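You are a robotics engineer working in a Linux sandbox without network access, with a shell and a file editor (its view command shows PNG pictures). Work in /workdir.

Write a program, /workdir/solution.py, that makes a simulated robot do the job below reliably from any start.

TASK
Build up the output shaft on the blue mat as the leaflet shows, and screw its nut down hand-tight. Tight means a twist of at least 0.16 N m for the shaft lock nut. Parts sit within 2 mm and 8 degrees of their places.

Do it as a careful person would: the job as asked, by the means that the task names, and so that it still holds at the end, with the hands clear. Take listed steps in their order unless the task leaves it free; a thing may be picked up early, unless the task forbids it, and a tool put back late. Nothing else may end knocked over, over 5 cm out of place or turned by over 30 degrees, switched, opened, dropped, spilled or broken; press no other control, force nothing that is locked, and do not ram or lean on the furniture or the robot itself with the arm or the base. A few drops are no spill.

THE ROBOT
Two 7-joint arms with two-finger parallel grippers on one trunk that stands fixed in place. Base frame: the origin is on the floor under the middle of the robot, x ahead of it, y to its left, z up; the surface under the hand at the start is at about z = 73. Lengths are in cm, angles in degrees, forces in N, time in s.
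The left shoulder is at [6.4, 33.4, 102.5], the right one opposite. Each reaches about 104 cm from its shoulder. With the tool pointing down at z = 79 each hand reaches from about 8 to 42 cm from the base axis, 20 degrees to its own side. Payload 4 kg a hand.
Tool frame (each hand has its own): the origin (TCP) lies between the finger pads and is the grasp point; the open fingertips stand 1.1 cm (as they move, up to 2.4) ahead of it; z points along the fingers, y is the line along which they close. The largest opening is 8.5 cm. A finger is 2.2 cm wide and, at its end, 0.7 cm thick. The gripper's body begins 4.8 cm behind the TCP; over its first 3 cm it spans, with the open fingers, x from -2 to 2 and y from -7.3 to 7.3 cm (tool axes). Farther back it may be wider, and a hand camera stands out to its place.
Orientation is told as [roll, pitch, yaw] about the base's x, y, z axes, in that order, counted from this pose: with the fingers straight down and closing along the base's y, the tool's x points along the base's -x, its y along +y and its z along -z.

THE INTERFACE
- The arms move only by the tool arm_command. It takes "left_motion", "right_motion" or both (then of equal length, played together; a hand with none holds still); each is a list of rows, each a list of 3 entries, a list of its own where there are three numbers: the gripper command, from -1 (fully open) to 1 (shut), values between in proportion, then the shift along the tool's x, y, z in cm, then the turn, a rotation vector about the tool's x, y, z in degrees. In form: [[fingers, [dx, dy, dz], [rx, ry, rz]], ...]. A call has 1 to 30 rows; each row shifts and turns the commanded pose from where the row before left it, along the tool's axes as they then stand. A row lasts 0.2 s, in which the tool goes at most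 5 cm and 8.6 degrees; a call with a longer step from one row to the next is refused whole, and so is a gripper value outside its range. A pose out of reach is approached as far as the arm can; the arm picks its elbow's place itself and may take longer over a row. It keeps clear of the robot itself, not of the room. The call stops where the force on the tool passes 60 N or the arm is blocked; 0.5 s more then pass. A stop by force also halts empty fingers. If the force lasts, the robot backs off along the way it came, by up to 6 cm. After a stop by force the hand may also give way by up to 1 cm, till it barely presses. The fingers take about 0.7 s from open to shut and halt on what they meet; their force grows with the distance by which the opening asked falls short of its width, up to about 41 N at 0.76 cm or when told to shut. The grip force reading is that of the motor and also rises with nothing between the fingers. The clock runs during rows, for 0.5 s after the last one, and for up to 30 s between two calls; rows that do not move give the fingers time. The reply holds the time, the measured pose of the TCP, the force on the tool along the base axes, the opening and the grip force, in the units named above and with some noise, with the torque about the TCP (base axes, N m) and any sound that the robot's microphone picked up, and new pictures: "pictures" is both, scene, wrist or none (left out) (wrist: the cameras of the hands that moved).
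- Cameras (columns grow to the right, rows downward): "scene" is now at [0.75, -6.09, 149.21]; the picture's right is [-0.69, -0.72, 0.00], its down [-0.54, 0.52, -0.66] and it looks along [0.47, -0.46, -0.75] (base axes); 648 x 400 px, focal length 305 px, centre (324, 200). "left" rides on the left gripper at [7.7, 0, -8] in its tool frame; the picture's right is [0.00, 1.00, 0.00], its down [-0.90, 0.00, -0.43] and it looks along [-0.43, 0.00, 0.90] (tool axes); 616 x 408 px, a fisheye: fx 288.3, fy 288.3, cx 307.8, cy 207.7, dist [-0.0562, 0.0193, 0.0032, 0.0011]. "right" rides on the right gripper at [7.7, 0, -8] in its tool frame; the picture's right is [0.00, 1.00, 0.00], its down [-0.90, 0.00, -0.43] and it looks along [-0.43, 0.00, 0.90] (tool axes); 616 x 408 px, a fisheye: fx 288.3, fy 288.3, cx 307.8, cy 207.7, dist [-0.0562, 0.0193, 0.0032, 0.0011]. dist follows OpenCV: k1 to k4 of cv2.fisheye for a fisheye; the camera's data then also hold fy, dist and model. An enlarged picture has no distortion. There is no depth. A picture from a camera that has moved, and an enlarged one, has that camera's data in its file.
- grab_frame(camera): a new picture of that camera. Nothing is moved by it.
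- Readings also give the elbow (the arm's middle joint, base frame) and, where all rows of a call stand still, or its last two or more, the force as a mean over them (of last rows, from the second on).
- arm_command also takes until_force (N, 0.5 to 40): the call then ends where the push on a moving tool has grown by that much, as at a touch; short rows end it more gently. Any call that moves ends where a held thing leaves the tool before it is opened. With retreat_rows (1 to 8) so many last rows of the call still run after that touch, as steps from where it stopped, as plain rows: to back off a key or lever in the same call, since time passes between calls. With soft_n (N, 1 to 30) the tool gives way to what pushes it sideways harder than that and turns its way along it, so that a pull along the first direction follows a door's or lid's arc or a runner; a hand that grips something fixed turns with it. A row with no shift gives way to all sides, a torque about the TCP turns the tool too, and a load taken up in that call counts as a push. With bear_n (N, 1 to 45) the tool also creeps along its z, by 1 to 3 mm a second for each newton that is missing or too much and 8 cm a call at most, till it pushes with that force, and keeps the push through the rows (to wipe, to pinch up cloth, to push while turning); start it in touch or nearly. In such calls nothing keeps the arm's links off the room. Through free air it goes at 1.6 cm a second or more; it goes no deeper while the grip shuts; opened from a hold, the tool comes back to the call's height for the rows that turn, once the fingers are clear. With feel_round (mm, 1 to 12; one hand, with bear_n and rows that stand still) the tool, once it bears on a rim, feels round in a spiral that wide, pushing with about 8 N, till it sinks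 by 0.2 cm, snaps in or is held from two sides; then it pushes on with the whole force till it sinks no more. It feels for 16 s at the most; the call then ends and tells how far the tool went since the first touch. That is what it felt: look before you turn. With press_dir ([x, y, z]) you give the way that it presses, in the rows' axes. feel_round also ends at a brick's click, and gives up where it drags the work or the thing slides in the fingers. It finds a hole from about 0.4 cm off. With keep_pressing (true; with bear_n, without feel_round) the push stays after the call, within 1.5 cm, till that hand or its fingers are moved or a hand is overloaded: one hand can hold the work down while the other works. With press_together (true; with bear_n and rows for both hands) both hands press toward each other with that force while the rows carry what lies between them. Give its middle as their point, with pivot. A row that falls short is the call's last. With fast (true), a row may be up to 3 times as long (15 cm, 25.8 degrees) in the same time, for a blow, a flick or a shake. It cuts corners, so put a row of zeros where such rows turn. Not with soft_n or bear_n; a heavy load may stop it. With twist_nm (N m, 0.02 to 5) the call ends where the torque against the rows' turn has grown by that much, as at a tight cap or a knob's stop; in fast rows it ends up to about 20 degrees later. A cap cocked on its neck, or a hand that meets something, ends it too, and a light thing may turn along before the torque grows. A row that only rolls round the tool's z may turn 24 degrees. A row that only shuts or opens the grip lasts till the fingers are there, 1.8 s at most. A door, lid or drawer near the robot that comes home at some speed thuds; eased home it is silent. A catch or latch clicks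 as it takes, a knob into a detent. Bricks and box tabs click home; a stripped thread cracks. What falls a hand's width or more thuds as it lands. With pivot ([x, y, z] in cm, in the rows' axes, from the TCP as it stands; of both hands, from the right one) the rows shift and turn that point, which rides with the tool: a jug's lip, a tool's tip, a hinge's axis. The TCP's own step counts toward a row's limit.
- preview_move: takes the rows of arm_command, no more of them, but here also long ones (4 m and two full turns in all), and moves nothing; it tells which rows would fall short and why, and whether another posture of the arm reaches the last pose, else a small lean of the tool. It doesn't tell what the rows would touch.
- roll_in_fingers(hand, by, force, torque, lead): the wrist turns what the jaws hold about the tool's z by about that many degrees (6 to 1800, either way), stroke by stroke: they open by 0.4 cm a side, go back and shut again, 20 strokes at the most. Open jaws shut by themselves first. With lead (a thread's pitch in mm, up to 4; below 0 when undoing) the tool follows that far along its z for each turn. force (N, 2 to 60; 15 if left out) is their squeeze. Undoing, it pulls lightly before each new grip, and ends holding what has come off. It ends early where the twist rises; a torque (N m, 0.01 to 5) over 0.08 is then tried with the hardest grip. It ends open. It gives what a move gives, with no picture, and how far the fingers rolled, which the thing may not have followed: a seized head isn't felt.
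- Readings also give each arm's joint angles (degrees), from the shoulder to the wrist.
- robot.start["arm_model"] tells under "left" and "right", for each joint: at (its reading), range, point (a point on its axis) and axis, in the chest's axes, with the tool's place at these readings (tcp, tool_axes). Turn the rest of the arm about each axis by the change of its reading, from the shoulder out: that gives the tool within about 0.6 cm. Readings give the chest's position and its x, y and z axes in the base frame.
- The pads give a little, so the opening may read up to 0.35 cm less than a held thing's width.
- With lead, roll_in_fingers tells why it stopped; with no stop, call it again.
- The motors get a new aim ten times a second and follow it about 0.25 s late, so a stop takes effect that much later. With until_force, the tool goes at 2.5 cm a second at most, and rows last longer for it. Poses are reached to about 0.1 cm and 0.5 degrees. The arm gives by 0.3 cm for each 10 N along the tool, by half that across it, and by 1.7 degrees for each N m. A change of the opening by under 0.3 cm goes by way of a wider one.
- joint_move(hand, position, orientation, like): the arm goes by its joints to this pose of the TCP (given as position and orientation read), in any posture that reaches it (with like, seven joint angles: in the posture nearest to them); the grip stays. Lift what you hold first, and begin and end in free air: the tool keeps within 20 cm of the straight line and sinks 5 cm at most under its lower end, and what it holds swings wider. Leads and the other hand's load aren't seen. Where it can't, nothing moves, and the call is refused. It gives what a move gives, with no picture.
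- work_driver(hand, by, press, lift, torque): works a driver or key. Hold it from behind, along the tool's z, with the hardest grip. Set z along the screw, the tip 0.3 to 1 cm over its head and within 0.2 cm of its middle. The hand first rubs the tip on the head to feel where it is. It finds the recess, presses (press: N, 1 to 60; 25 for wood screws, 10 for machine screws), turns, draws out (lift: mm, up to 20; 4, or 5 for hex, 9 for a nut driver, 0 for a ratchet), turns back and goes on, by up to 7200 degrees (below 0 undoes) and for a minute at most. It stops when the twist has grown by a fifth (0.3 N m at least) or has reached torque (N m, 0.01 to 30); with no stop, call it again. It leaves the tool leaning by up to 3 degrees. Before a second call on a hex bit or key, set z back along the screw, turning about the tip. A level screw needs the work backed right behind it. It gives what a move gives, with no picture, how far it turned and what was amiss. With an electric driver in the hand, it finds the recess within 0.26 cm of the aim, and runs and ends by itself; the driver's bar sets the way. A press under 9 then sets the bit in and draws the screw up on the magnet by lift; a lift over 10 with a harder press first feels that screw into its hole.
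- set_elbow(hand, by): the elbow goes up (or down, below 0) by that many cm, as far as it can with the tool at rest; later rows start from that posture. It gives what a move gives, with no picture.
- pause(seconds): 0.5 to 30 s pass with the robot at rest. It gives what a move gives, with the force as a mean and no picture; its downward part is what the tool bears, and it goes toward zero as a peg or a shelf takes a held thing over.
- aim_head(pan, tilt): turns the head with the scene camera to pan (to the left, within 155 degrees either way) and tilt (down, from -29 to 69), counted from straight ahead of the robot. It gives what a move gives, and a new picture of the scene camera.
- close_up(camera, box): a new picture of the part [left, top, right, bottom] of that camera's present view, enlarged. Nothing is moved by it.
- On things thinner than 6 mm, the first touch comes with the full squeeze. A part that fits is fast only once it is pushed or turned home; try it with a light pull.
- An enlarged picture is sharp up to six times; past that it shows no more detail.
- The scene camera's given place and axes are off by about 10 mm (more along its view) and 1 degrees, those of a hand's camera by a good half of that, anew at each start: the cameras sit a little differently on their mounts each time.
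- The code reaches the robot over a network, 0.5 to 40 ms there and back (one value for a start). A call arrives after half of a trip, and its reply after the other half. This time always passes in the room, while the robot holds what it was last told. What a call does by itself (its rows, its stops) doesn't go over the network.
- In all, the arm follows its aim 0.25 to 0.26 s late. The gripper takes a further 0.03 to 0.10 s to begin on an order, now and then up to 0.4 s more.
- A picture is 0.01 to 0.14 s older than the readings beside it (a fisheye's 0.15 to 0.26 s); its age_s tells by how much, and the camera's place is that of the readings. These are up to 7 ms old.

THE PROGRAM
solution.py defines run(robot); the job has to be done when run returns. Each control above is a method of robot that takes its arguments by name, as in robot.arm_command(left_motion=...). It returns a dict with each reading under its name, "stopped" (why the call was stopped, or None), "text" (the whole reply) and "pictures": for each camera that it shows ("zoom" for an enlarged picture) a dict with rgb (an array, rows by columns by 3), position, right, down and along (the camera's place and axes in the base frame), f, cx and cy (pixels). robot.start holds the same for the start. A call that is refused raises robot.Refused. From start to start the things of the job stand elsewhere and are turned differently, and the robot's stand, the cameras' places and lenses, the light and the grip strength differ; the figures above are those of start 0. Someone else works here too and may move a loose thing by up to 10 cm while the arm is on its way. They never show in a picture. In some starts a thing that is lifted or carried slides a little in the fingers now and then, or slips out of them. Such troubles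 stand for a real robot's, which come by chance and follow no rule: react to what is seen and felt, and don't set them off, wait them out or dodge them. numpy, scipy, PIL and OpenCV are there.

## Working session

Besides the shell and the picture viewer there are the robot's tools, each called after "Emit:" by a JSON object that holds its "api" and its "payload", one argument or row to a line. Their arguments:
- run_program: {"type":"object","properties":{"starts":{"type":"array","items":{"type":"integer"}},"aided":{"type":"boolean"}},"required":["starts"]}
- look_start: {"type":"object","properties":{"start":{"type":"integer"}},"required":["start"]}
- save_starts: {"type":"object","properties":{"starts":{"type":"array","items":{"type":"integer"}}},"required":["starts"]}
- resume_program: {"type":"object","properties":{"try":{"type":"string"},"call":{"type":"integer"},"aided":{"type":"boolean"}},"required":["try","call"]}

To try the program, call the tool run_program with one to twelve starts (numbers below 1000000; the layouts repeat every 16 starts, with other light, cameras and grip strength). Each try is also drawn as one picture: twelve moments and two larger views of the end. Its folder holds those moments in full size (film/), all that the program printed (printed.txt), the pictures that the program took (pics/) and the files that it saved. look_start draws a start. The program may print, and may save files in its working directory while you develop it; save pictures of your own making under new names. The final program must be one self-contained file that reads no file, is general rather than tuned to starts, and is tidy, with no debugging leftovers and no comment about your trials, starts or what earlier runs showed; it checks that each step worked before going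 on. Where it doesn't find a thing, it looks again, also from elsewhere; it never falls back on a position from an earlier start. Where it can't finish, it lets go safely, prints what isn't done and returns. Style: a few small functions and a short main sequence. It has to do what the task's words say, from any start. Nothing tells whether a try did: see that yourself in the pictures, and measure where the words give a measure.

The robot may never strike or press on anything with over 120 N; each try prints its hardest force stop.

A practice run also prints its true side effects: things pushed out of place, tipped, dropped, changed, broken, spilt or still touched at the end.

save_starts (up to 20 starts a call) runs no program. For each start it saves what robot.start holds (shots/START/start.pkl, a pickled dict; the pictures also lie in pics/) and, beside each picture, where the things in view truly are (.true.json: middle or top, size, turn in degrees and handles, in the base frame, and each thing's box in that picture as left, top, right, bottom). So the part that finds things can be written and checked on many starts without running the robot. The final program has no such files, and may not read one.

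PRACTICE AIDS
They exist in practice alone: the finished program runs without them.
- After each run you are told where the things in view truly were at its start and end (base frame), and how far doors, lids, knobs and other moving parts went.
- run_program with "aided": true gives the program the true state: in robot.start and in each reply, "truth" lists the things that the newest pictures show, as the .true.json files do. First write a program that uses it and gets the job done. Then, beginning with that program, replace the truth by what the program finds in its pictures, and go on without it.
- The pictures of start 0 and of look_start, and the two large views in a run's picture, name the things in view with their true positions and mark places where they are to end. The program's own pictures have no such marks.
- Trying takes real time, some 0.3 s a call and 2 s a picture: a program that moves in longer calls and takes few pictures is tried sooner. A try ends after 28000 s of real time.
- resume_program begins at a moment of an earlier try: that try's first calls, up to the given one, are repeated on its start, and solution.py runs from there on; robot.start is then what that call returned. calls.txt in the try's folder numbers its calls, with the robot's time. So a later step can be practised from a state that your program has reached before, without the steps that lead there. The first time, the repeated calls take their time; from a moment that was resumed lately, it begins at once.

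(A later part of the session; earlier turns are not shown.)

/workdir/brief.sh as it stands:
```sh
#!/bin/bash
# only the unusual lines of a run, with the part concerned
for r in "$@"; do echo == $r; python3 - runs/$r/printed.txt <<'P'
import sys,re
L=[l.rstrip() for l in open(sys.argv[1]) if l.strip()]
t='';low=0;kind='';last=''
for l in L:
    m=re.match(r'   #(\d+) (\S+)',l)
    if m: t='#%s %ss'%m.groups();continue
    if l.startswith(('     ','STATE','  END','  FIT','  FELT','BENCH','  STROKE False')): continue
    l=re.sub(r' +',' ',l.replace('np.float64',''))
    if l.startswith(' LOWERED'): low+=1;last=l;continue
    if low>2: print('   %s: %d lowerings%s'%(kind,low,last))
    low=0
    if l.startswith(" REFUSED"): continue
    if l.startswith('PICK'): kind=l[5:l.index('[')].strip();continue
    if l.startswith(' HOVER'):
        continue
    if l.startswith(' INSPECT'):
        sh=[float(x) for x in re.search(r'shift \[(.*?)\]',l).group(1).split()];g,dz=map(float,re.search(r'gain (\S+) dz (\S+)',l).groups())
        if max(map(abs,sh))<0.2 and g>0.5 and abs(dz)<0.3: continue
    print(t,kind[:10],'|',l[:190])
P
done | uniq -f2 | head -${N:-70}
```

Emit:
{"api": "run_program", "payload": {
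  "starts": [10,17,18,19]
}}

```text
start 10: the program ran to its end; ended at 1133 s after 672 calls; force stops 0; side effects: none; picture: runs/036_start10/film.png
truly, at the start (base frame, cm): shaft bearing cone middle [64.4, 20.8, 73.8], turned -108.0 degrees; bronze thrust ring middle [69.5, -30.5, 73.4], turned -95.0 degrees; needle cage middle [54.0, 31.4, 74.1], turned 70.0 degrees; red-marked gear middle [57.8, 0.9, 74.1], turned 164.0 degrees; brass synchro ring middle [57.9, -21.1, 73.4], turned 28.0 degrees; dark synchro hub middle [56.7, 19.5, 73.8], turned -162.0 degrees; grooved shift sleeve middle [67.7, -13.7, 73.8], turned 160.0 degrees; needle cage middle [76.4, -25.8, 74.1], turned -91.0 degrees; brass synchro ring middle [76.0, 27.8, 73.4], turned -159.0 degrees; blue-marked gear middle [58.2, -8.3, 74.1], turned 28.0 degrees; wide black distance ring middle [71.7, 17.1, 73.4], turned 122.0 degrees; green-marked gear middle [67.3, -22.6, 73.7], turned 18.0 degrees; bright distance collar middle [78.9, -35.2, 73.5], turned -150.0 degrees; yellow-marked gear middle [66.0, 9.0, 73.7], turned 22.0 degrees; white-marked gear middle [68.3, 28.5, 73.7], turned 67.0 degrees; shaft bearing cone middle [76.1, -15.5, 73.8], turned 143.0 degrees
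truly, at the end (base frame, cm): shaft bearing cone middle [69.5, -2.0, 77.8], turned -139.0 degrees; bronze thrust ring middle [69.5, -2.0, 93.7], turned -60.0 degrees; needle cage middle [69.5, -2.0, 84.4], turned 40.0 degrees; red-marked gear middle [69.6, -2.0, 80.6], turned 159.0 degrees; brass synchro ring middle [69.6, -2.0, 81.3], turned 63.0 degrees; dark synchro hub middle [69.5, -2.0, 82.5], turned 150.0 degrees; grooved shift sleeve middle [69.5, -2.0, 82.5], turned 165.0 degrees; brass synchro ring middle [69.5, -2.1, 83.7], turned 172.0 degrees; blue-marked gear middle [69.5, -2.1, 84.4], turned 36.0 degrees; wide black distance ring middle [69.5, -2.0, 85.9], turned 92.0 degrees; green-marked gear middle [69.5, -2.0, 87.0], turned -149.0 degrees; bright distance collar middle [69.5, -2.0, 88.3], turned -114.0 degrees; yellow-marked gear middle [69.5, -2.0, 89.5], turned 30.0 degrees; white-marked gear middle [69.5, -2.0, 90.9], turned 30.0 degrees; shaft bearing cone middle [69.5, -2.0, 92.5], turned 153.0 degrees; shaft lock nut middle [69.5, -2.0, 94.9], turned 85.0 degrees
, 48, 8, 66, -62]  
   #666 1123.2 arm_cl  p [68.99, -2.18, 97.02] F [1.7, -1.7, 0.3] T [0.02, 0.0, 0.26] gap 3.04 q [49, 52, 24, 49, 8, 66, -61]  
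   #667 1124.0 arm_cl  p [68.98, -2.18, 97.02] F [-0.1, -0.9, -0.3] T [0.0, -0.02, 0.3] gap 3.04 q [49, 52, 24, 49, 8, 65, -61]  
   #668 1124.7 arm_cl  p [68.98, -2.17, 97.02] F [0.4, -1.3, -0.1] T [-0.02, -0.06, 0.43] gap 3.04 q [49, 51, 24, 50, 8, 65, -61]  
  STROKE True z 21.22 twist 0.38 foot [ 0.02  0.04 21.22]
   #670 1127.4 arm_cl  p [68.96, -2.16, 96.99] F [-0.1, -0.4, -0.5] T [0.01, 0.04, 0.0] gap 4.47 q [49, 51, 23, 51, 8, 64, -60]  
   #671 1128.3 arm_cl  p [68.9, -2.1, 106.12] F [-0.1, 0.2, -0.9] T [0.0, -0.03, 0.04] gap 4.47 q [46, 50, 23, 36, 7, 79, -56]  
   #672 1132.5 jointl  p [39.98, 55.02, 114.99] F [0.7, 0.5, -0.9] T [0.0, 0.03, -0.05] gap 4.47 q [-31, 12, 3, 74, 0, 94, 4]  
The shaft is built up and its nut is tight.

start 17: the program ran to its end; ended at 1058 s after 628 calls; force stops 0; side effects: none; picture: runs/036_start17/film.png
truly, at the start (base frame, cm): shaft bearing cone middle [64.2, 19.7, 73.8], turned -168.0 degrees; bronze thrust ring middle [70.9, -37.1, 73.4], turned -80.0 degrees; needle cage middle [57.7, 29.6, 74.1], turned 69.0 degrees; red-marked gear middle [56.9, 1.1, 74.1], turned 163.0 degrees; brass synchro ring middle [61.0, -25.9, 73.4], turned 12.0 degrees; dark synchro hub middle [56.4, 17.9, 73.8], turned -160.0 degrees; grooved shift sleeve middle [68.3, -14.3, 73.8], turned 164.0 degrees; needle cage middle [74.5, -24.7, 74.1], turned -87.0 degrees; brass synchro ring middle [76.0, 27.8, 73.4], turned -106.0 degrees; blue-marked gear middle [57.8, -8.3, 74.1], turned 30.0 degrees; wide black distance ring middle [75.2, 14.5, 73.4], turned 98.0 degrees; green-marked gear middle [68.4, -22.7, 73.7], turned -3.0 degrees; bright distance collar middle [77.3, -34.1, 73.5], turned -157.0 degrees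; yellow-marked gear middle [64.7, 12.0, 73.7], turned 9.0 degrees; white-marked gear middle [66.4, 29.4, 73.7], turned 88.0 degrees; shaft bearing cone middle [76.6, -14.0, 73.8], turned 136.0 degrees
truly, at the end (base frame, cm): shaft bearing cone middle [69.5, -2.0, 77.8], turned 166.0 degrees; bronze thrust ring middle [69.5, -2.0, 93.7], turned -29.0 degrees; red-marked gear middle [69.5, -1.9, 80.6], turned -159.0 degrees; brass synchro ring middle [69.6, -1.9, 81.3], turned 31.0 degrees; dark synchro hub middle [69.5, -2.0, 82.5], turned -151.0 degrees; grooved shift sleeve middle [69.5, -2.0, 82.5], turned 169.0 degrees; needle cage middle [69.5, -2.0, 84.4], turned -66.0 degrees; brass synchro ring middle [69.5, -2.0, 83.7], turned -130.0 degrees; blue-marked gear middle [69.5, -2.0, 84.4], turned 39.0 degrees; wide black distance ring middle [69.5, -2.0, 85.9], turned 81.0 degrees; green-marked gear middle [69.5, -2.0, 87.0], turned 29.0 degrees; bright distance collar middle [69.5, -2.0, 88.3], turned -127.0 degrees; yellow-marked gear middle [69.5, -2.0, 89.5], turned -30.0 degrees; white-marked gear middle [69.5, -2.0, 90.9], turned 30.0 degrees; shaft bearing cone middle [69.5, -2.0, 92.5], turned 141.0 degrees; shaft lock nut middle [69.5, -2.0, 94.9], turned 85.0 degrees
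48, 8, 67, -62]  
   #622 1048.9 arm_cl  p [68.89, -2.25, 97.14] F [-1.9, 0.9, 1.8] T [-0.02, -0.02, 0.23] gap 3.02 q [49, 52, 23, 48, 8, 67, -62]  
   #623 1049.6 arm_cl  p [68.89, -2.25, 97.14] F [-3.6, -0.3, 2.1] T [0.01, 0.02, 0.3] gap 3.02 q [49, 52, 23, 48, 8, 67, -62]  
   #624 1050.3 arm_cl  p [68.89, -2.24, 97.14] F [-3.2, -1.2, 0.0] T [0.01, 0.02, 0.49] gap 3.02 q [49, 52, 23, 48, 8, 66, -62]  
  STROKE True z 21.23 twist 0.60 foot [-0.05  0.08 21.29]
   #626 1053.0 arm_cl  p [69.0, -2.26, 97.17] F [0.4, -0.3, -0.3] T [-0.01, -0.01, -0.02] gap 4.5 q [48, 52, 23, 49, 8, 66, -61]  
   #627 1053.9 arm_cl  p [69.05, -2.61, 105.94] F [0.9, -0.7, -0.8] T [0.05, -0.03, 0.04] gap 4.5 q [46, 51, 22, 33, 7, 81, -56]  
   #628 1058.0 jointl  p [39.94, 55.01, 115.0] F [0.5, -0.1, -0.1] T [0.03, 0.0, 0.02] gap 4.5 q [-32, 12, 2, 73, -1, 94, 4]  
The shaft is built up and its nut is tight.

start 18: the program ran to its end; ended at 1260 s after 781 calls; force stops 0; side effects: none; picture: runs/036_start18/film.png
truly, at the start (base frame, cm): shaft bearing cone middle [58.6, -39.8, 73.8], turned -161.0 degrees; bronze thrust ring middle [25.8, -73.9, 73.4], turned -146.0 degrees; needle cage middle [60.5, -19.1, 74.1], turned 40.0 degrees; red-marked gear middle [39.7, -41.1, 74.1], turned 168.0 degrees; brass synchro ring middle [22.6, -57.9, 73.4], turned 10.0 degrees; dark synchro hub middle [52.1, -25.1, 73.8], turned 163.0 degrees; grooved shift sleeve middle [37.4, -57.9, 73.8], turned 118.0 degrees; needle cage middle [36.4, -72.7, 74.1], turned -171.0 degrees; brass synchro ring middle [70.6, -34.7, 73.4], turned -148.0 degrees; blue-marked gear middle [31.1, -49.9, 74.1], turned 14.0 degrees; wide black distance ring middle [66.5, -43.0, 73.4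], turned 39.0 degrees; green-marked gear middle [30.2, -64.6, 73.7], turned -25.0 degrees; bright distance collar middle [33.3, -81.1, 73.5], turned 158.0 degrees; yellow-marked gear middle [46.4, -30.1, 73.7], turned -44.0 degrees; white-marked gear middle [62.7, -30.5, 73.7], turned 39.0 degrees; shaft bearing cone middle [44.9, -64.4, 73.8], turned 119.0 degrees
truly, at the end (base frame, cm): shaft bearing cone middle [47.8, -50.6, 77.8], turned 174.0 degrees; bronze thrust ring middle [47.7, -50.6, 79.1], turned -100.0 degrees; needle cage middle [47.8, -50.5, 80.6], turned -5.0 degrees; red-marked gear middle [47.7, -50.5, 80.6], turned -179.0 degrees; brass synchro ring middle [47.7, -50.5, 83.7], turned 4.0 degrees; dark synchro hub middle [47.8, -50.5, 82.5], turned 165.0 degrees; grooved shift sleeve middle [47.7, -50.5, 82.5], turned 125.0 degrees; needle cage middle [47.7, -50.5, 84.4], turned -151.0 degrees; brass synchro ring middle [47.7, -50.6, 81.3], turned 154.0 degrees; blue-marked gear middle [47.7, -50.5, 84.4], turned -11.0 degrees; wide black distance ring middle [47.8, -50.6, 85.9], turned 49.0 degrees; green-marked gear middle [47.8, -50.5, 87.0], turned -15.0 degrees; bright distance collar middle [47.7, -50.5, 88.3], turned 146.0 degrees; yellow-marked gear middle [47.7, -50.5, 89.5], turned -75.0 degrees; white-marked gear middle [47.7, -50.5, 90.9], turned -13.0 degrees; shaft bearing cone middle [47.7, -50.5, 92.5], turned 174.0 degrees
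#775 1249.0 arm_cr  p [47.02, -50.68, 96.93] F [-2.5, -1.9, -3.4] T [-0.03, 0.0, 0.29] gap 3.0 q [-89, 27, -69, 116, 15, 30, 27]  
   #776 1249.7 arm_cr  p [47.02, -50.68, 96.93] F [-0.3, -0.9, -3.6] T [-0.2, 0.13, 0.3] gap 3.0 q [-89, 26, -69, 116, 14, 30, 27]  
   #777 1250.4 arm_cr  p [47.02, -50.67, 96.93] F [-0.1, -2.2, -4.8] T [-0.08, 0.01, 0.41] gap 3.0 q [-89, 26, -69, 116, 14, 29, 26]  
  STROKE True z 21.18 twist 0.44 foot [-0.02 -0.03 21.14]
   #779 1254.7 arm_cr  p [47.1, -50.63, 96.75] F [0.6, 0.5, 0.6] T [-0.04, 0.07, -0.03] gap 4.52 q [-89, 26, -68, 117, 14, 28, 26]  
   #780 1255.8 arm_cr  p [46.88, -50.47, 105.91] F [0.1, 0.4, -0.8] T [-0.01, 0.0, -0.03] gap 4.52 q [-101, 20, -82, 106, 6, 45, 30]  
   #781 1260.1 jointr  p [39.96, -54.97, 115.0] F [0.5, -0.1, -0.6] T [0.0, -0.05, -0.03] gap 4.52 q [-33, 12, 0, 73, 0, 94, 3]  
The shaft is built up and its nut is tight.

start 19: the program ran to its end; ended at 1112 s after 641 calls; force stops 0; side effects: none; picture: runs/036_start19/film.png
truly, at the start (base frame, cm): shaft bearing cone middle [62.1, -33.7, 73.8], turned -163.0 degrees; bronze thrust ring middle [23.1, -69.6, 73.4], turned -175.0 degrees; needle cage middle [60.2, -19.7, 74.1], turned 8.0 degrees; red-marked gear middle [57.3, -41.0, 74.1], turned 133.0 degrees; brass synchro ring middle [26.3, -55.6, 73.4], turned -7.0 degrees; dark synchro hub middle [52.4, -25.3, 73.8], turned 161.0 degrees; grooved shift sleeve middle [38.2, -57.6, 73.8], turned 115.0 degrees; needle cage middle [37.2, -70.8, 74.1], turned -164.0 degrees; brass synchro ring middle [75.2, -33.9, 73.4], turned -171.0 degrees; blue-marked gear middle [36.8, -44.0, 74.1], turned 21.0 degrees; wide black distance ring middle [68.6, -38.7, 73.4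], turned 50.0 degrees; green-marked gear middle [32.2, -65.3, 73.7], turned -6.0 degrees; bright distance collar middle [40.5, -81.1, 73.5], turned 125.0 degrees; yellow-marked gear middle [45.8, -39.2, 73.7], turned -42.0 degrees; white-marked gear middle [67.8, -26.6, 73.7], turned 5.0 degrees; shaft bearing cone middle [45.1, -64.2, 73.8], turned 96.0 degrees
truly, at the end (base frame, cm): shaft bearing cone middle [47.8, -50.6, 77.8], turned 162.0 degrees; bronze thrust ring middle [47.8, -50.5, 93.7], turned -113.0 degrees; needle cage middle [47.7, -50.6, 80.6], turned -37.0 degrees; red-marked gear middle [47.7, -50.6, 80.6], turned 123.0 degrees; brass synchro ring middle [47.7, -50.5, 81.3], turned 27.0 degrees; dark synchro hub middle [47.7, -50.5, 82.5], turned 104.0 degrees; grooved shift sleeve middle [47.8, -50.5, 82.5], turned 122.0 degrees; needle cage middle [47.8, -50.5, 84.4], turned -140.0 degrees; blue-marked gear middle [47.8, -50.5, 84.4], turned 26.0 degrees; wide black distance ring middle [47.8, -50.5, 85.9], turned 15.0 degrees; green-marked gear middle [47.8, -50.6, 87.0], turned 45.0 degrees; bright distance collar middle [47.8, -50.6, 88.3], turned -165.0 degrees; yellow-marked gear middle [47.8, -50.6, 89.5], turned -77.0 degrees; shaft bearing cone middle [47.8, -50.5, 92.5], turned 146.0 degrees; bronze thrust ring middle [47.7, -50.5, 79.1], turned -31.0 degrees; shaft lock nut middle [47.7, -50.5, 94.9], turned 25.0 degrees
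   #634 1101.8 arm_cr  p [47.13, -50.09, 97.08] F [-0.6, -1.9, 2.2] T [-0.06, 0.03, 0.26] gap 2.99 q [30, 10, 53, 124, 1, 21, -17]  
   #635 1102.6 arm_cr  p [47.14, -50.08, 97.08] F [-0.9, -1.9, 2.4] T [-0.05, 0.03, 0.27] gap 2.99 q [31, 10, 54, 124, 2, 21, -18]  
   #636 1103.3 arm_cr  p [47.14, -50.08, 97.08] F [-0.6, -4.1, 2.1] T [-0.01, 0.01, 0.56] gap 2.99 q [31, 10, 54, 124, 2, 21, -18]  
  STROKE True z 21.23 twist 0.62 foot [-0.04 -0.07 21.27]
   #638 1106.4 arm_cr  p [47.13, -50.08, 97.08] F [-0.4, -0.2, -0.1] T [0.01, 0.0, -0.03] gap 4.52 q [31, 10, 54, 124, 2, 21, -19]  
   #639 1107.5 arm_cr  p [47.09, -49.93, 105.93] F [0.6, -0.7, 0.5] T [0.01, 0.03, -0.03] gap 4.52 q [43, -1, 58, 112, 18, 41, -34]  
   #640 1111.6 jointr  p [40.06, -54.96, 114.98] F [-0.3, 0.6, 0.7] T [-0.05, 0.02, -0.01] gap 4.52 q [-31, 13, 2, 73, 0, 94, 4]  
The shaft is built up and its nut is tight.
```

```bash
cd /workdir; N=80 ./brief.sh 036_start10 036_start17 036_start18 036_start19; for r in 036_start10 036_start17 036_start18 036_start19; do grep FIT runs/$r/printed.txt | tail -1; done; ls runs/036_start18
```

```text
== 036_start10
#33 64.7s  | SURVEY 18 of 18
   needle cage: 4 lowerings LOWERED [-0.02 -0.09 10.49]
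#229 376.3s needle cag | the needle cage does not go down to its seat
#237 404.9s needle cag | FEEL needle cage 10.3 [ 0. 0. 10.31]
#240 412.1s needle cag | SURVEY 10 of 10
   blue-marked gear: 4 lowerings LOWERED [ 0.04 -0.12 10.51]
#324 531.3s blue-marke | the blue-marked gear does not go down to its seat
#332 554.0s blue-marke | FEEL blue-marked gear 10.3 [ 0. 0. 10.31]
#335 565.1s blue-marke | SURVEY 8 of 8
#379 625.4s green-mark | the right arm fell short of its aim (stopped (right hand): the held thing left the tool; the commanded pose is now the measured one)
#385 641.2s green-mark | FEEL green-marked gear 13.3 False
#388 648.5s green-mark | SURVEY 7 of 7
#668 1124.7s lock nut |  STROKE True z 21.22 twist 0.38 foot [ 0.02 0.04 21.22]
#672 1132.5s lock nut | The shaft is built up and its nut is tight.
== 036_start17
#33 63.2s  | SURVEY 18 of 18
#132 207.6s red-marked |  INSPECT [69.55 -2.05 96.78] shift [0. 0. 0.] phase 30.0 gain 0.91 dz -0.43 mid z 97.88 []
#132 207.6s red-marked | the red-marked gear sits badly in the fingers
#132 207.6s red-marked | FREE [57.13 2.01 75.06] 0.0 [ 17.86 33.29 -54.93 99.02 90.24 69.3 -108.23]
#141 228.9s red-marked | SURVEY 15 of 15
#624 1050.3s lock nut |  STROKE True z 21.23 twist 0.60 foot [-0.05 0.08 21.29]
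#628 1058.0s lock nut | The shaft is built up and its nut is tight.
== 036_start18
#33 61.4s  | SURVEY 18 of 18
#89 131.3s bronze thr |  INSPECT [ 47.77 -50.55 96.82] shift [0.02 0.03 0. ] phase 5.0 gain 1.07 dz -0.33 mid z 97.22 []
   bronze thrust ring: 4 lowerings LOWERED [0.03 0. 5.88]
#100 150.4s bronze thr | the bronze thrust ring does not go down to its seat
#109 184.8s bronze thr | FEEL bronze thrust ring 5.7 [0. 0. 5.67]
#112 195.7s bronze thr | SURVEY 16 of 16
#164 255.7s red-marked | the right arm fell short of its aim (stopped in row 7 (right hand): the held thing left the tool; the commanded pose is now the measured one)
#168 264.6s red-marked | SURVEY 15 of 15
#241 361.8s dark synch | the right arm fell short of its aim (stopped in row 7 (right hand): the held thing left the tool; the commanded pose is now the measured one)
#245 372.7s dark synch | SURVEY 13 of 13
#291 442.0s shift slee | the right arm fell short of its aim (stopped (right hand): the held thing left the tool; the commanded pose is now the measured one)
#295 454.6s shift slee | SURVEY 12 of 12
#346 522.0s needle cag |  INSPECT [ 47.79 -50.54 96.78] shift [0. 0.05 0. ] phase -20.0 gain 0.58 dz -0.32 mid z 97.88 []
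#365 549.9s brass sync | the right arm fell short of its aim (stopped in row 11 (right hand): the held thing left the tool; the commanded pose is now the measured one)
#369 562.0s brass sync | SURVEY 10 of 10
#463 692.9s green-mark |  INSPECT [ 47.73 -50.61 96.8 ] shift [0. 0. 0.] phase -15.0 gain 0.90 dz -0.51 mid z 97.50 []
#463 692.9s green-mark | the green-marked gear sits badly in the fingers
#463 692.9s green-mark | FREE [ 33.58 -59.23 75.28] 29.999999999999996 [-123.89 30.14 -61.13 106.67 -31.33 67.07 109.9 ]
#472 717.0s green-mark | SURVEY 7 of 7
   white-marked gear: 3 lowerings LOWERED [ 0.07 0.05 17.2 ]
#625 950.0s lock nut |  INSPECT [ 61.32 -48.69 76.91] shift [0. 0.02 0. ] phase 24.7 gain 1.40 dz 0.54 mid z 77.56 []
   lock nut: 3 lowerings LOWERED [-0.07 -0.06 22.37]
#639 971.2s lock nut | the lock nut does not go down to its seat
#646 987.0s lock nut | FEEL lock nut 21.2 [ 0. 0. 22.08]
#777 1250.4s lock nut |  STROKE True z 21.18 twist 0.44 foot [-0.02 -0.03 21.14]
#781 1260.1s lock nut | The shaft is built up and its nut is tight.
== 036_start19
#34 62.1s  | SURVEY 18 of 18
   red-marked gear: 9 lowerings LOWERED [-0.05 -0.2 6.6 ]
#354 581.1s bright dis |  INSPECT [ 47.78 -50.61 96.75] shift [-0.02 -0.11 0. ] phase 0.0 gain 0.50 dz -0.19 mid z 97.30 []
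   bright distance collar: 4 lowerings LOWERED [ 0.02 -0.06 14.87]
#365 596.5s bright dis | the bright distance collar does not go down to its seat
#373 612.9s bright dis | FEEL bright distance collar 14.7 [ 0. 0. 14.67]
#376 623.9s bright dis | SURVEY 5 of 5
   yellow-marked gear: 4 lowerings LOWERED [ 0. 0. 16.07]
#410 667.2s yellow-mar | the yellow-marked gear does not go down to its seat
#418 692.6s yellow-mar | FEEL yellow-marked gear 15.8 [ 0. 0. 15.81]
#421 703.7s yellow-mar | SURVEY 4 of 4
#636 1103.3s lock nut |  STROKE True z 21.23 twist 0.62 foot [-0.04 -0.07 21.27]
#640 1111.6s lock nut | The shaft is built up and its nut is tight.
  FIT (array([ 0.38, -0.38,  1.14, -0.38, -0.43,  0.38]), array([69.5 , -2.07, 95.59]), array([0.03, 0.03, 0.02, 0.02, 0.01, 0.03]))
  FIT (array([-0.15,  0.68,  0.27,  0.51, -0.12,  0.26]), array([69.54, -2.09, 95.59]), array([0.01, 0.02, 0.02, 0.02, 0.02, 0.01]))
  FIT (array([-0.41,  0.35, -0.48, -0.49, -0.39,  0.36]), array([ 47.75, -50.57,  95.6 ]), array([0.01, 0.01, 0.02, 0.01, 0.01, 0.03]))
  FIT (array([ 0.32, -0.13, -1.35,  0.39,  0.86, -0.51]), array([ 47.77, -50.47,  95.6 ]), array([0.01, 0.01, 0.01, 0.01, 0.02, 0.01]))
calls.txt
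film
film.png
pics
printed.txt
solution.py
```

```bash
cd /workdir && awk '/PICK red/{f=1} f{print; n++} n>58{exit}' runs/036_start19/printed.txt | tail -48 | cut -c1-130
```

```text
  INSPECT [ 57.29 -40.92  76.96] shift [ 0.02 -0.03  0.  ] phase -10.0 gain 0.87 dz 0.05 mid z 78.06 []
   #132 205.9 arm_cr  p [57.07, -39.85, 105.82] F [-0.8, 0.6, -3.2] T [0.04, 0.02, -0.02] gap 5.99 q [58, 36, 58, 96, 30, 54, -95]
   #133 207.6 jointr  p [47.69, -49.56, 106.01] F [-0.3, -0.2, -3.3] T [0.03, 0.01, -0.01] gap 5.99 q [44, 24, 44, 106, 44, 62, -1
   #134 208.5 arm_cr  p [47.71, -49.54, 99.63] F [-1.0, 0.3, -2.5] T [0.03, 0.02, 0.02] gap 5.99 q [43, 31, 44, 111, 44, 53, -118]
   #135 209.3 jointr  p [47.7, -49.46, 98.95] F [0.2, 0.0, -2.3] T [0.0, -0.01, 0.03] gap 5.99 q [43, 32, 44, 111, 44, 53, -119]  
  INSPECT [ 47.81 -50.37  96.78] shift [0.02 0.03 0.  ] phase -25.0 gain 0.71 dz 0.01 mid z 97.88 []
   #137 210.2 jointr  p [47.69, -49.55, 98.29] F [0.7, 0.4, -2.3] T [0.03, 0.02, -0.02] gap 5.99 q [43, 33, 44, 112, 44, 52, -120]
   #138 216.6 arm_cr {'until_force': 8} p [47.64, -49.49, 84.13] F [0.2, -0.6, -2.7] T [0.06, 0.01, 0.01] gap 5.98 q [41, 53, 42, 
  LOWERED [-0.02  0.08  8.96]
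   #139 217.4 jointr  p [47.6, -49.54, 84.28] F [-0.3, 0.1, -2.4] T [0.01, -0.01, 0.02] gap 5.98 q [41, 53, 42, 116, 44, 33, -135]
   #140 218.9 arm_cr {'until_force': 8} p [47.79, -49.54, 83.95] F [0.9, 0.4, 0.5] T [0.0, 0.02, -0.01] gap 5.98 q [41, 54, 42, 11
  LOWERED [0.13 0.02 8.78]
   #141 219.8 arm_cr  p [47.73, -49.47, 84.58] F [0.5, -0.1, -1.6] T [0.01, 0.0, -0.02] gap 5.98 q [41, 53, 42, 116, 43, 34, -134]
   #142 220.6 jointr  p [47.6, -49.51, 84.63] F [-0.8, -0.1, -2.9] T [0.01, 0.02, 0.0] gap 5.98 q [41, 53, 42, 116, 43, 34, -134] 
   #143 222.5 arm_cr {'until_force': 8} p [47.62, -49.34, 83.86] F [-0.5, 0.2, 0.5] T [-0.01, 0.0, 0.0] gap 5.98 q [41, 54, 42, 11
  LOWERED [-0.03  0.2   8.7 ]
   #144 223.4 arm_cr  p [47.53, -49.46, 84.54] F [-0.1, 0.3, -1.7] T [0.0, -0.03, 0.01] gap 5.98 q [41, 53, 42, 116, 43, 34, -134]
   #145 224.2 jointr  p [47.69, -49.63, 84.57] F [-0.4, -1.0, -2.2] T [-0.01, 0.02, -0.01] gap 5.98 q [41, 53, 42, 116, 43, 34, -1
   #146 227.8 arm_cr {'until_force': 8} p [47.64, -49.67, 82.46] F [-1.1, 1.8, -0.2] T [0.02, -0.01, 0.02] gap 5.98 q [41, 56, 42,
  LOWERED [-0.03 -0.12  7.29]
   #147 228.7 arm_cr  p [47.76, -49.67, 82.94] F [-1.9, 2.8, -3.6] T [0.09, 0.04, -0.04] gap 5.98 q [40, 55, 42, 116, 42, 32, -135
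   #148 229.5 jointr  p [47.75, -49.53, 82.97] F [-0.3, -2.0, -2.4] T [-0.01, -0.01, -0.01] gap 5.98 q [41, 55, 42, 116, 42, 32, -
   #149 231.3 arm_cr {'until_force': 8} p [47.71, -49.55, 82.47] F [-0.2, -1.0, -0.4] T [-0.06, 0.02, -0.07] gap 5.98 q [41, 56, 4
  LOWERED [0.04 0.   7.3 ]
   #150 232.3 arm_cr  p [47.71, -49.53, 82.85] F [-0.3, -3.0, -3.3] T [-0.01, -0.03, -0.02] gap 5.98 q [41, 56, 42, 116, 42, 32, -
   #151 233.1 jointr  p [47.6, -49.56, 82.84] F [0.1, -1.5, -3.7] T [0.02, 0.01, 0.03] gap 5.98 q [41, 55, 42, 116, 44, 32, -136] 
   #152 234.7 arm_cr {'until_force': 8} p [47.59, -49.57, 82.49] F [-0.1, -0.1, -0.7] T [-0.01, -0.01, -0.01] gap 5.98 q [41, 56, 
  LOWERED [-0.07 -0.02  7.32]
   #153 235.6 arm_cr  p [47.57, -49.57, 83.02] F [2.9, 0.3, -2.5] T [0.03, -0.03, 0.03] gap 5.98 q [41, 55, 42, 116, 44, 32, -137]
   #154 236.4 jointr  p [47.77, -49.58, 83.01] F [0.1, -1.0, -1.9] T [0.03, 0.0, -0.03] gap 5.98 q [41, 55, 42, 116, 43, 32, -136]
   #155 238.2 arm_cr {'until_force': 8} p [47.74, -49.63, 82.51] F [0.0, 0.7, -0.5] T [0.01, 0.01, 0.02] gap 5.98 q [41, 56, 42, 1
  LOWERED [ 0.08 -0.08  7.34]
   #156 239.2 arm_cr  p [47.7, -49.53, 83.04] F [0.3, -0.8, -2.8] T [0.04, -0.01, 0.04] gap 5.98 q [41, 55, 42, 116, 43, 32, -136]
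   #157 239.9 jointr  p [47.61, -49.52, 83.07] F [1.0, -2.4, -3.5] T [0.0, -0.03, 0.06] gap 5.98 q [41, 55, 42, 116, 43, 32, -136]
   #158 241.7 arm_cr {'until_force': 8} p [47.67, -49.54, 82.48] F [0.7, -3.2, 0.0] T [-0.06, -0.04, -0.01] gap 5.98 q [41, 56, 42
  LOWERED [0.01 0.01 7.32]
   #159 242.7 arm_cr  p [47.63, -49.51, 83.06] F [1.0, -3.6, -2.6] T [-0.03, 0.03, 0.01] gap 5.98 q [41, 55, 42, 116, 43, 32, -136
   #160 243.4 jointr  p [47.63, -49.68, 83.08] F [-0.3, 0.2, -2.3] T [0.04, 0.0, 0.0] gap 5.98 q [41, 55, 42, 116, 43, 32, -136]  
   #161 246.0 arm_cr {'until_force': 8} p [47.6, -49.75, 81.76] F [0.1, -0.9, 0.2] T [0.0, -0.03, -0.01] gap 5.98 q [41, 58, 43, 1
  LOWERED [-0.05 -0.2   6.6 ]
   #162 247.2 arm_cr  p [47.62, -49.63, 81.74] F [0.5, -0.2, -0.6] T [0.01, 0.01, -0.01] gap 7.5 q [41, 57, 42, 116, 42, 30, -137]
   #163 249.1 arm_cr  p [47.94, -50.03, 105.97] F [0.5, -0.8, 0.5] T [-0.01, 0.01, -0.01] gap 7.5 q [45, 25, 46, 106, 43, 61, -110
STATE 163 {'done': 4, 'base': [47.766036460880755, -50.47337794529371, 73.00092795553581], 'heading': -44.99999999999997, 'leaflet
PICK brass synchro ring [ 26.23 -55.54  73.  ] right 240 [  54.   26.   72.  117.   31.   70. -115.] clear 1.8
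   #164 251.3 jointr  p [26.77, -54.55, 106.03] F [-0.9, 0.6, -0.5] T [-0.01, -0.04, 0.0] gap 7.5 q [57, 24, 75, 118, 33, 70, -116
   #165 253.1 arm_cr  p [26.73, -54.63, 78.82] F [0.2, -0.6, -0.2] T [-0.04, -0.01, -0.03] gap 6.13 q [34, 64, 48, 128, 12, 29, -1
   #166 253.9 jointr  p [26.79, -54.59, 79.3] F [-0.2, 0.0, -0.2] T [-0.05, 0.0, 0.0] gap 6.13 q [35, 63, 48, 129, 12, 29, -128]  
  HOVER [ 26.25 -55.59  73.  ] shift [ 0.02 -0.05  0.  ] [(0.97, 'black di'), (2.42, 'brass sy')] []
```

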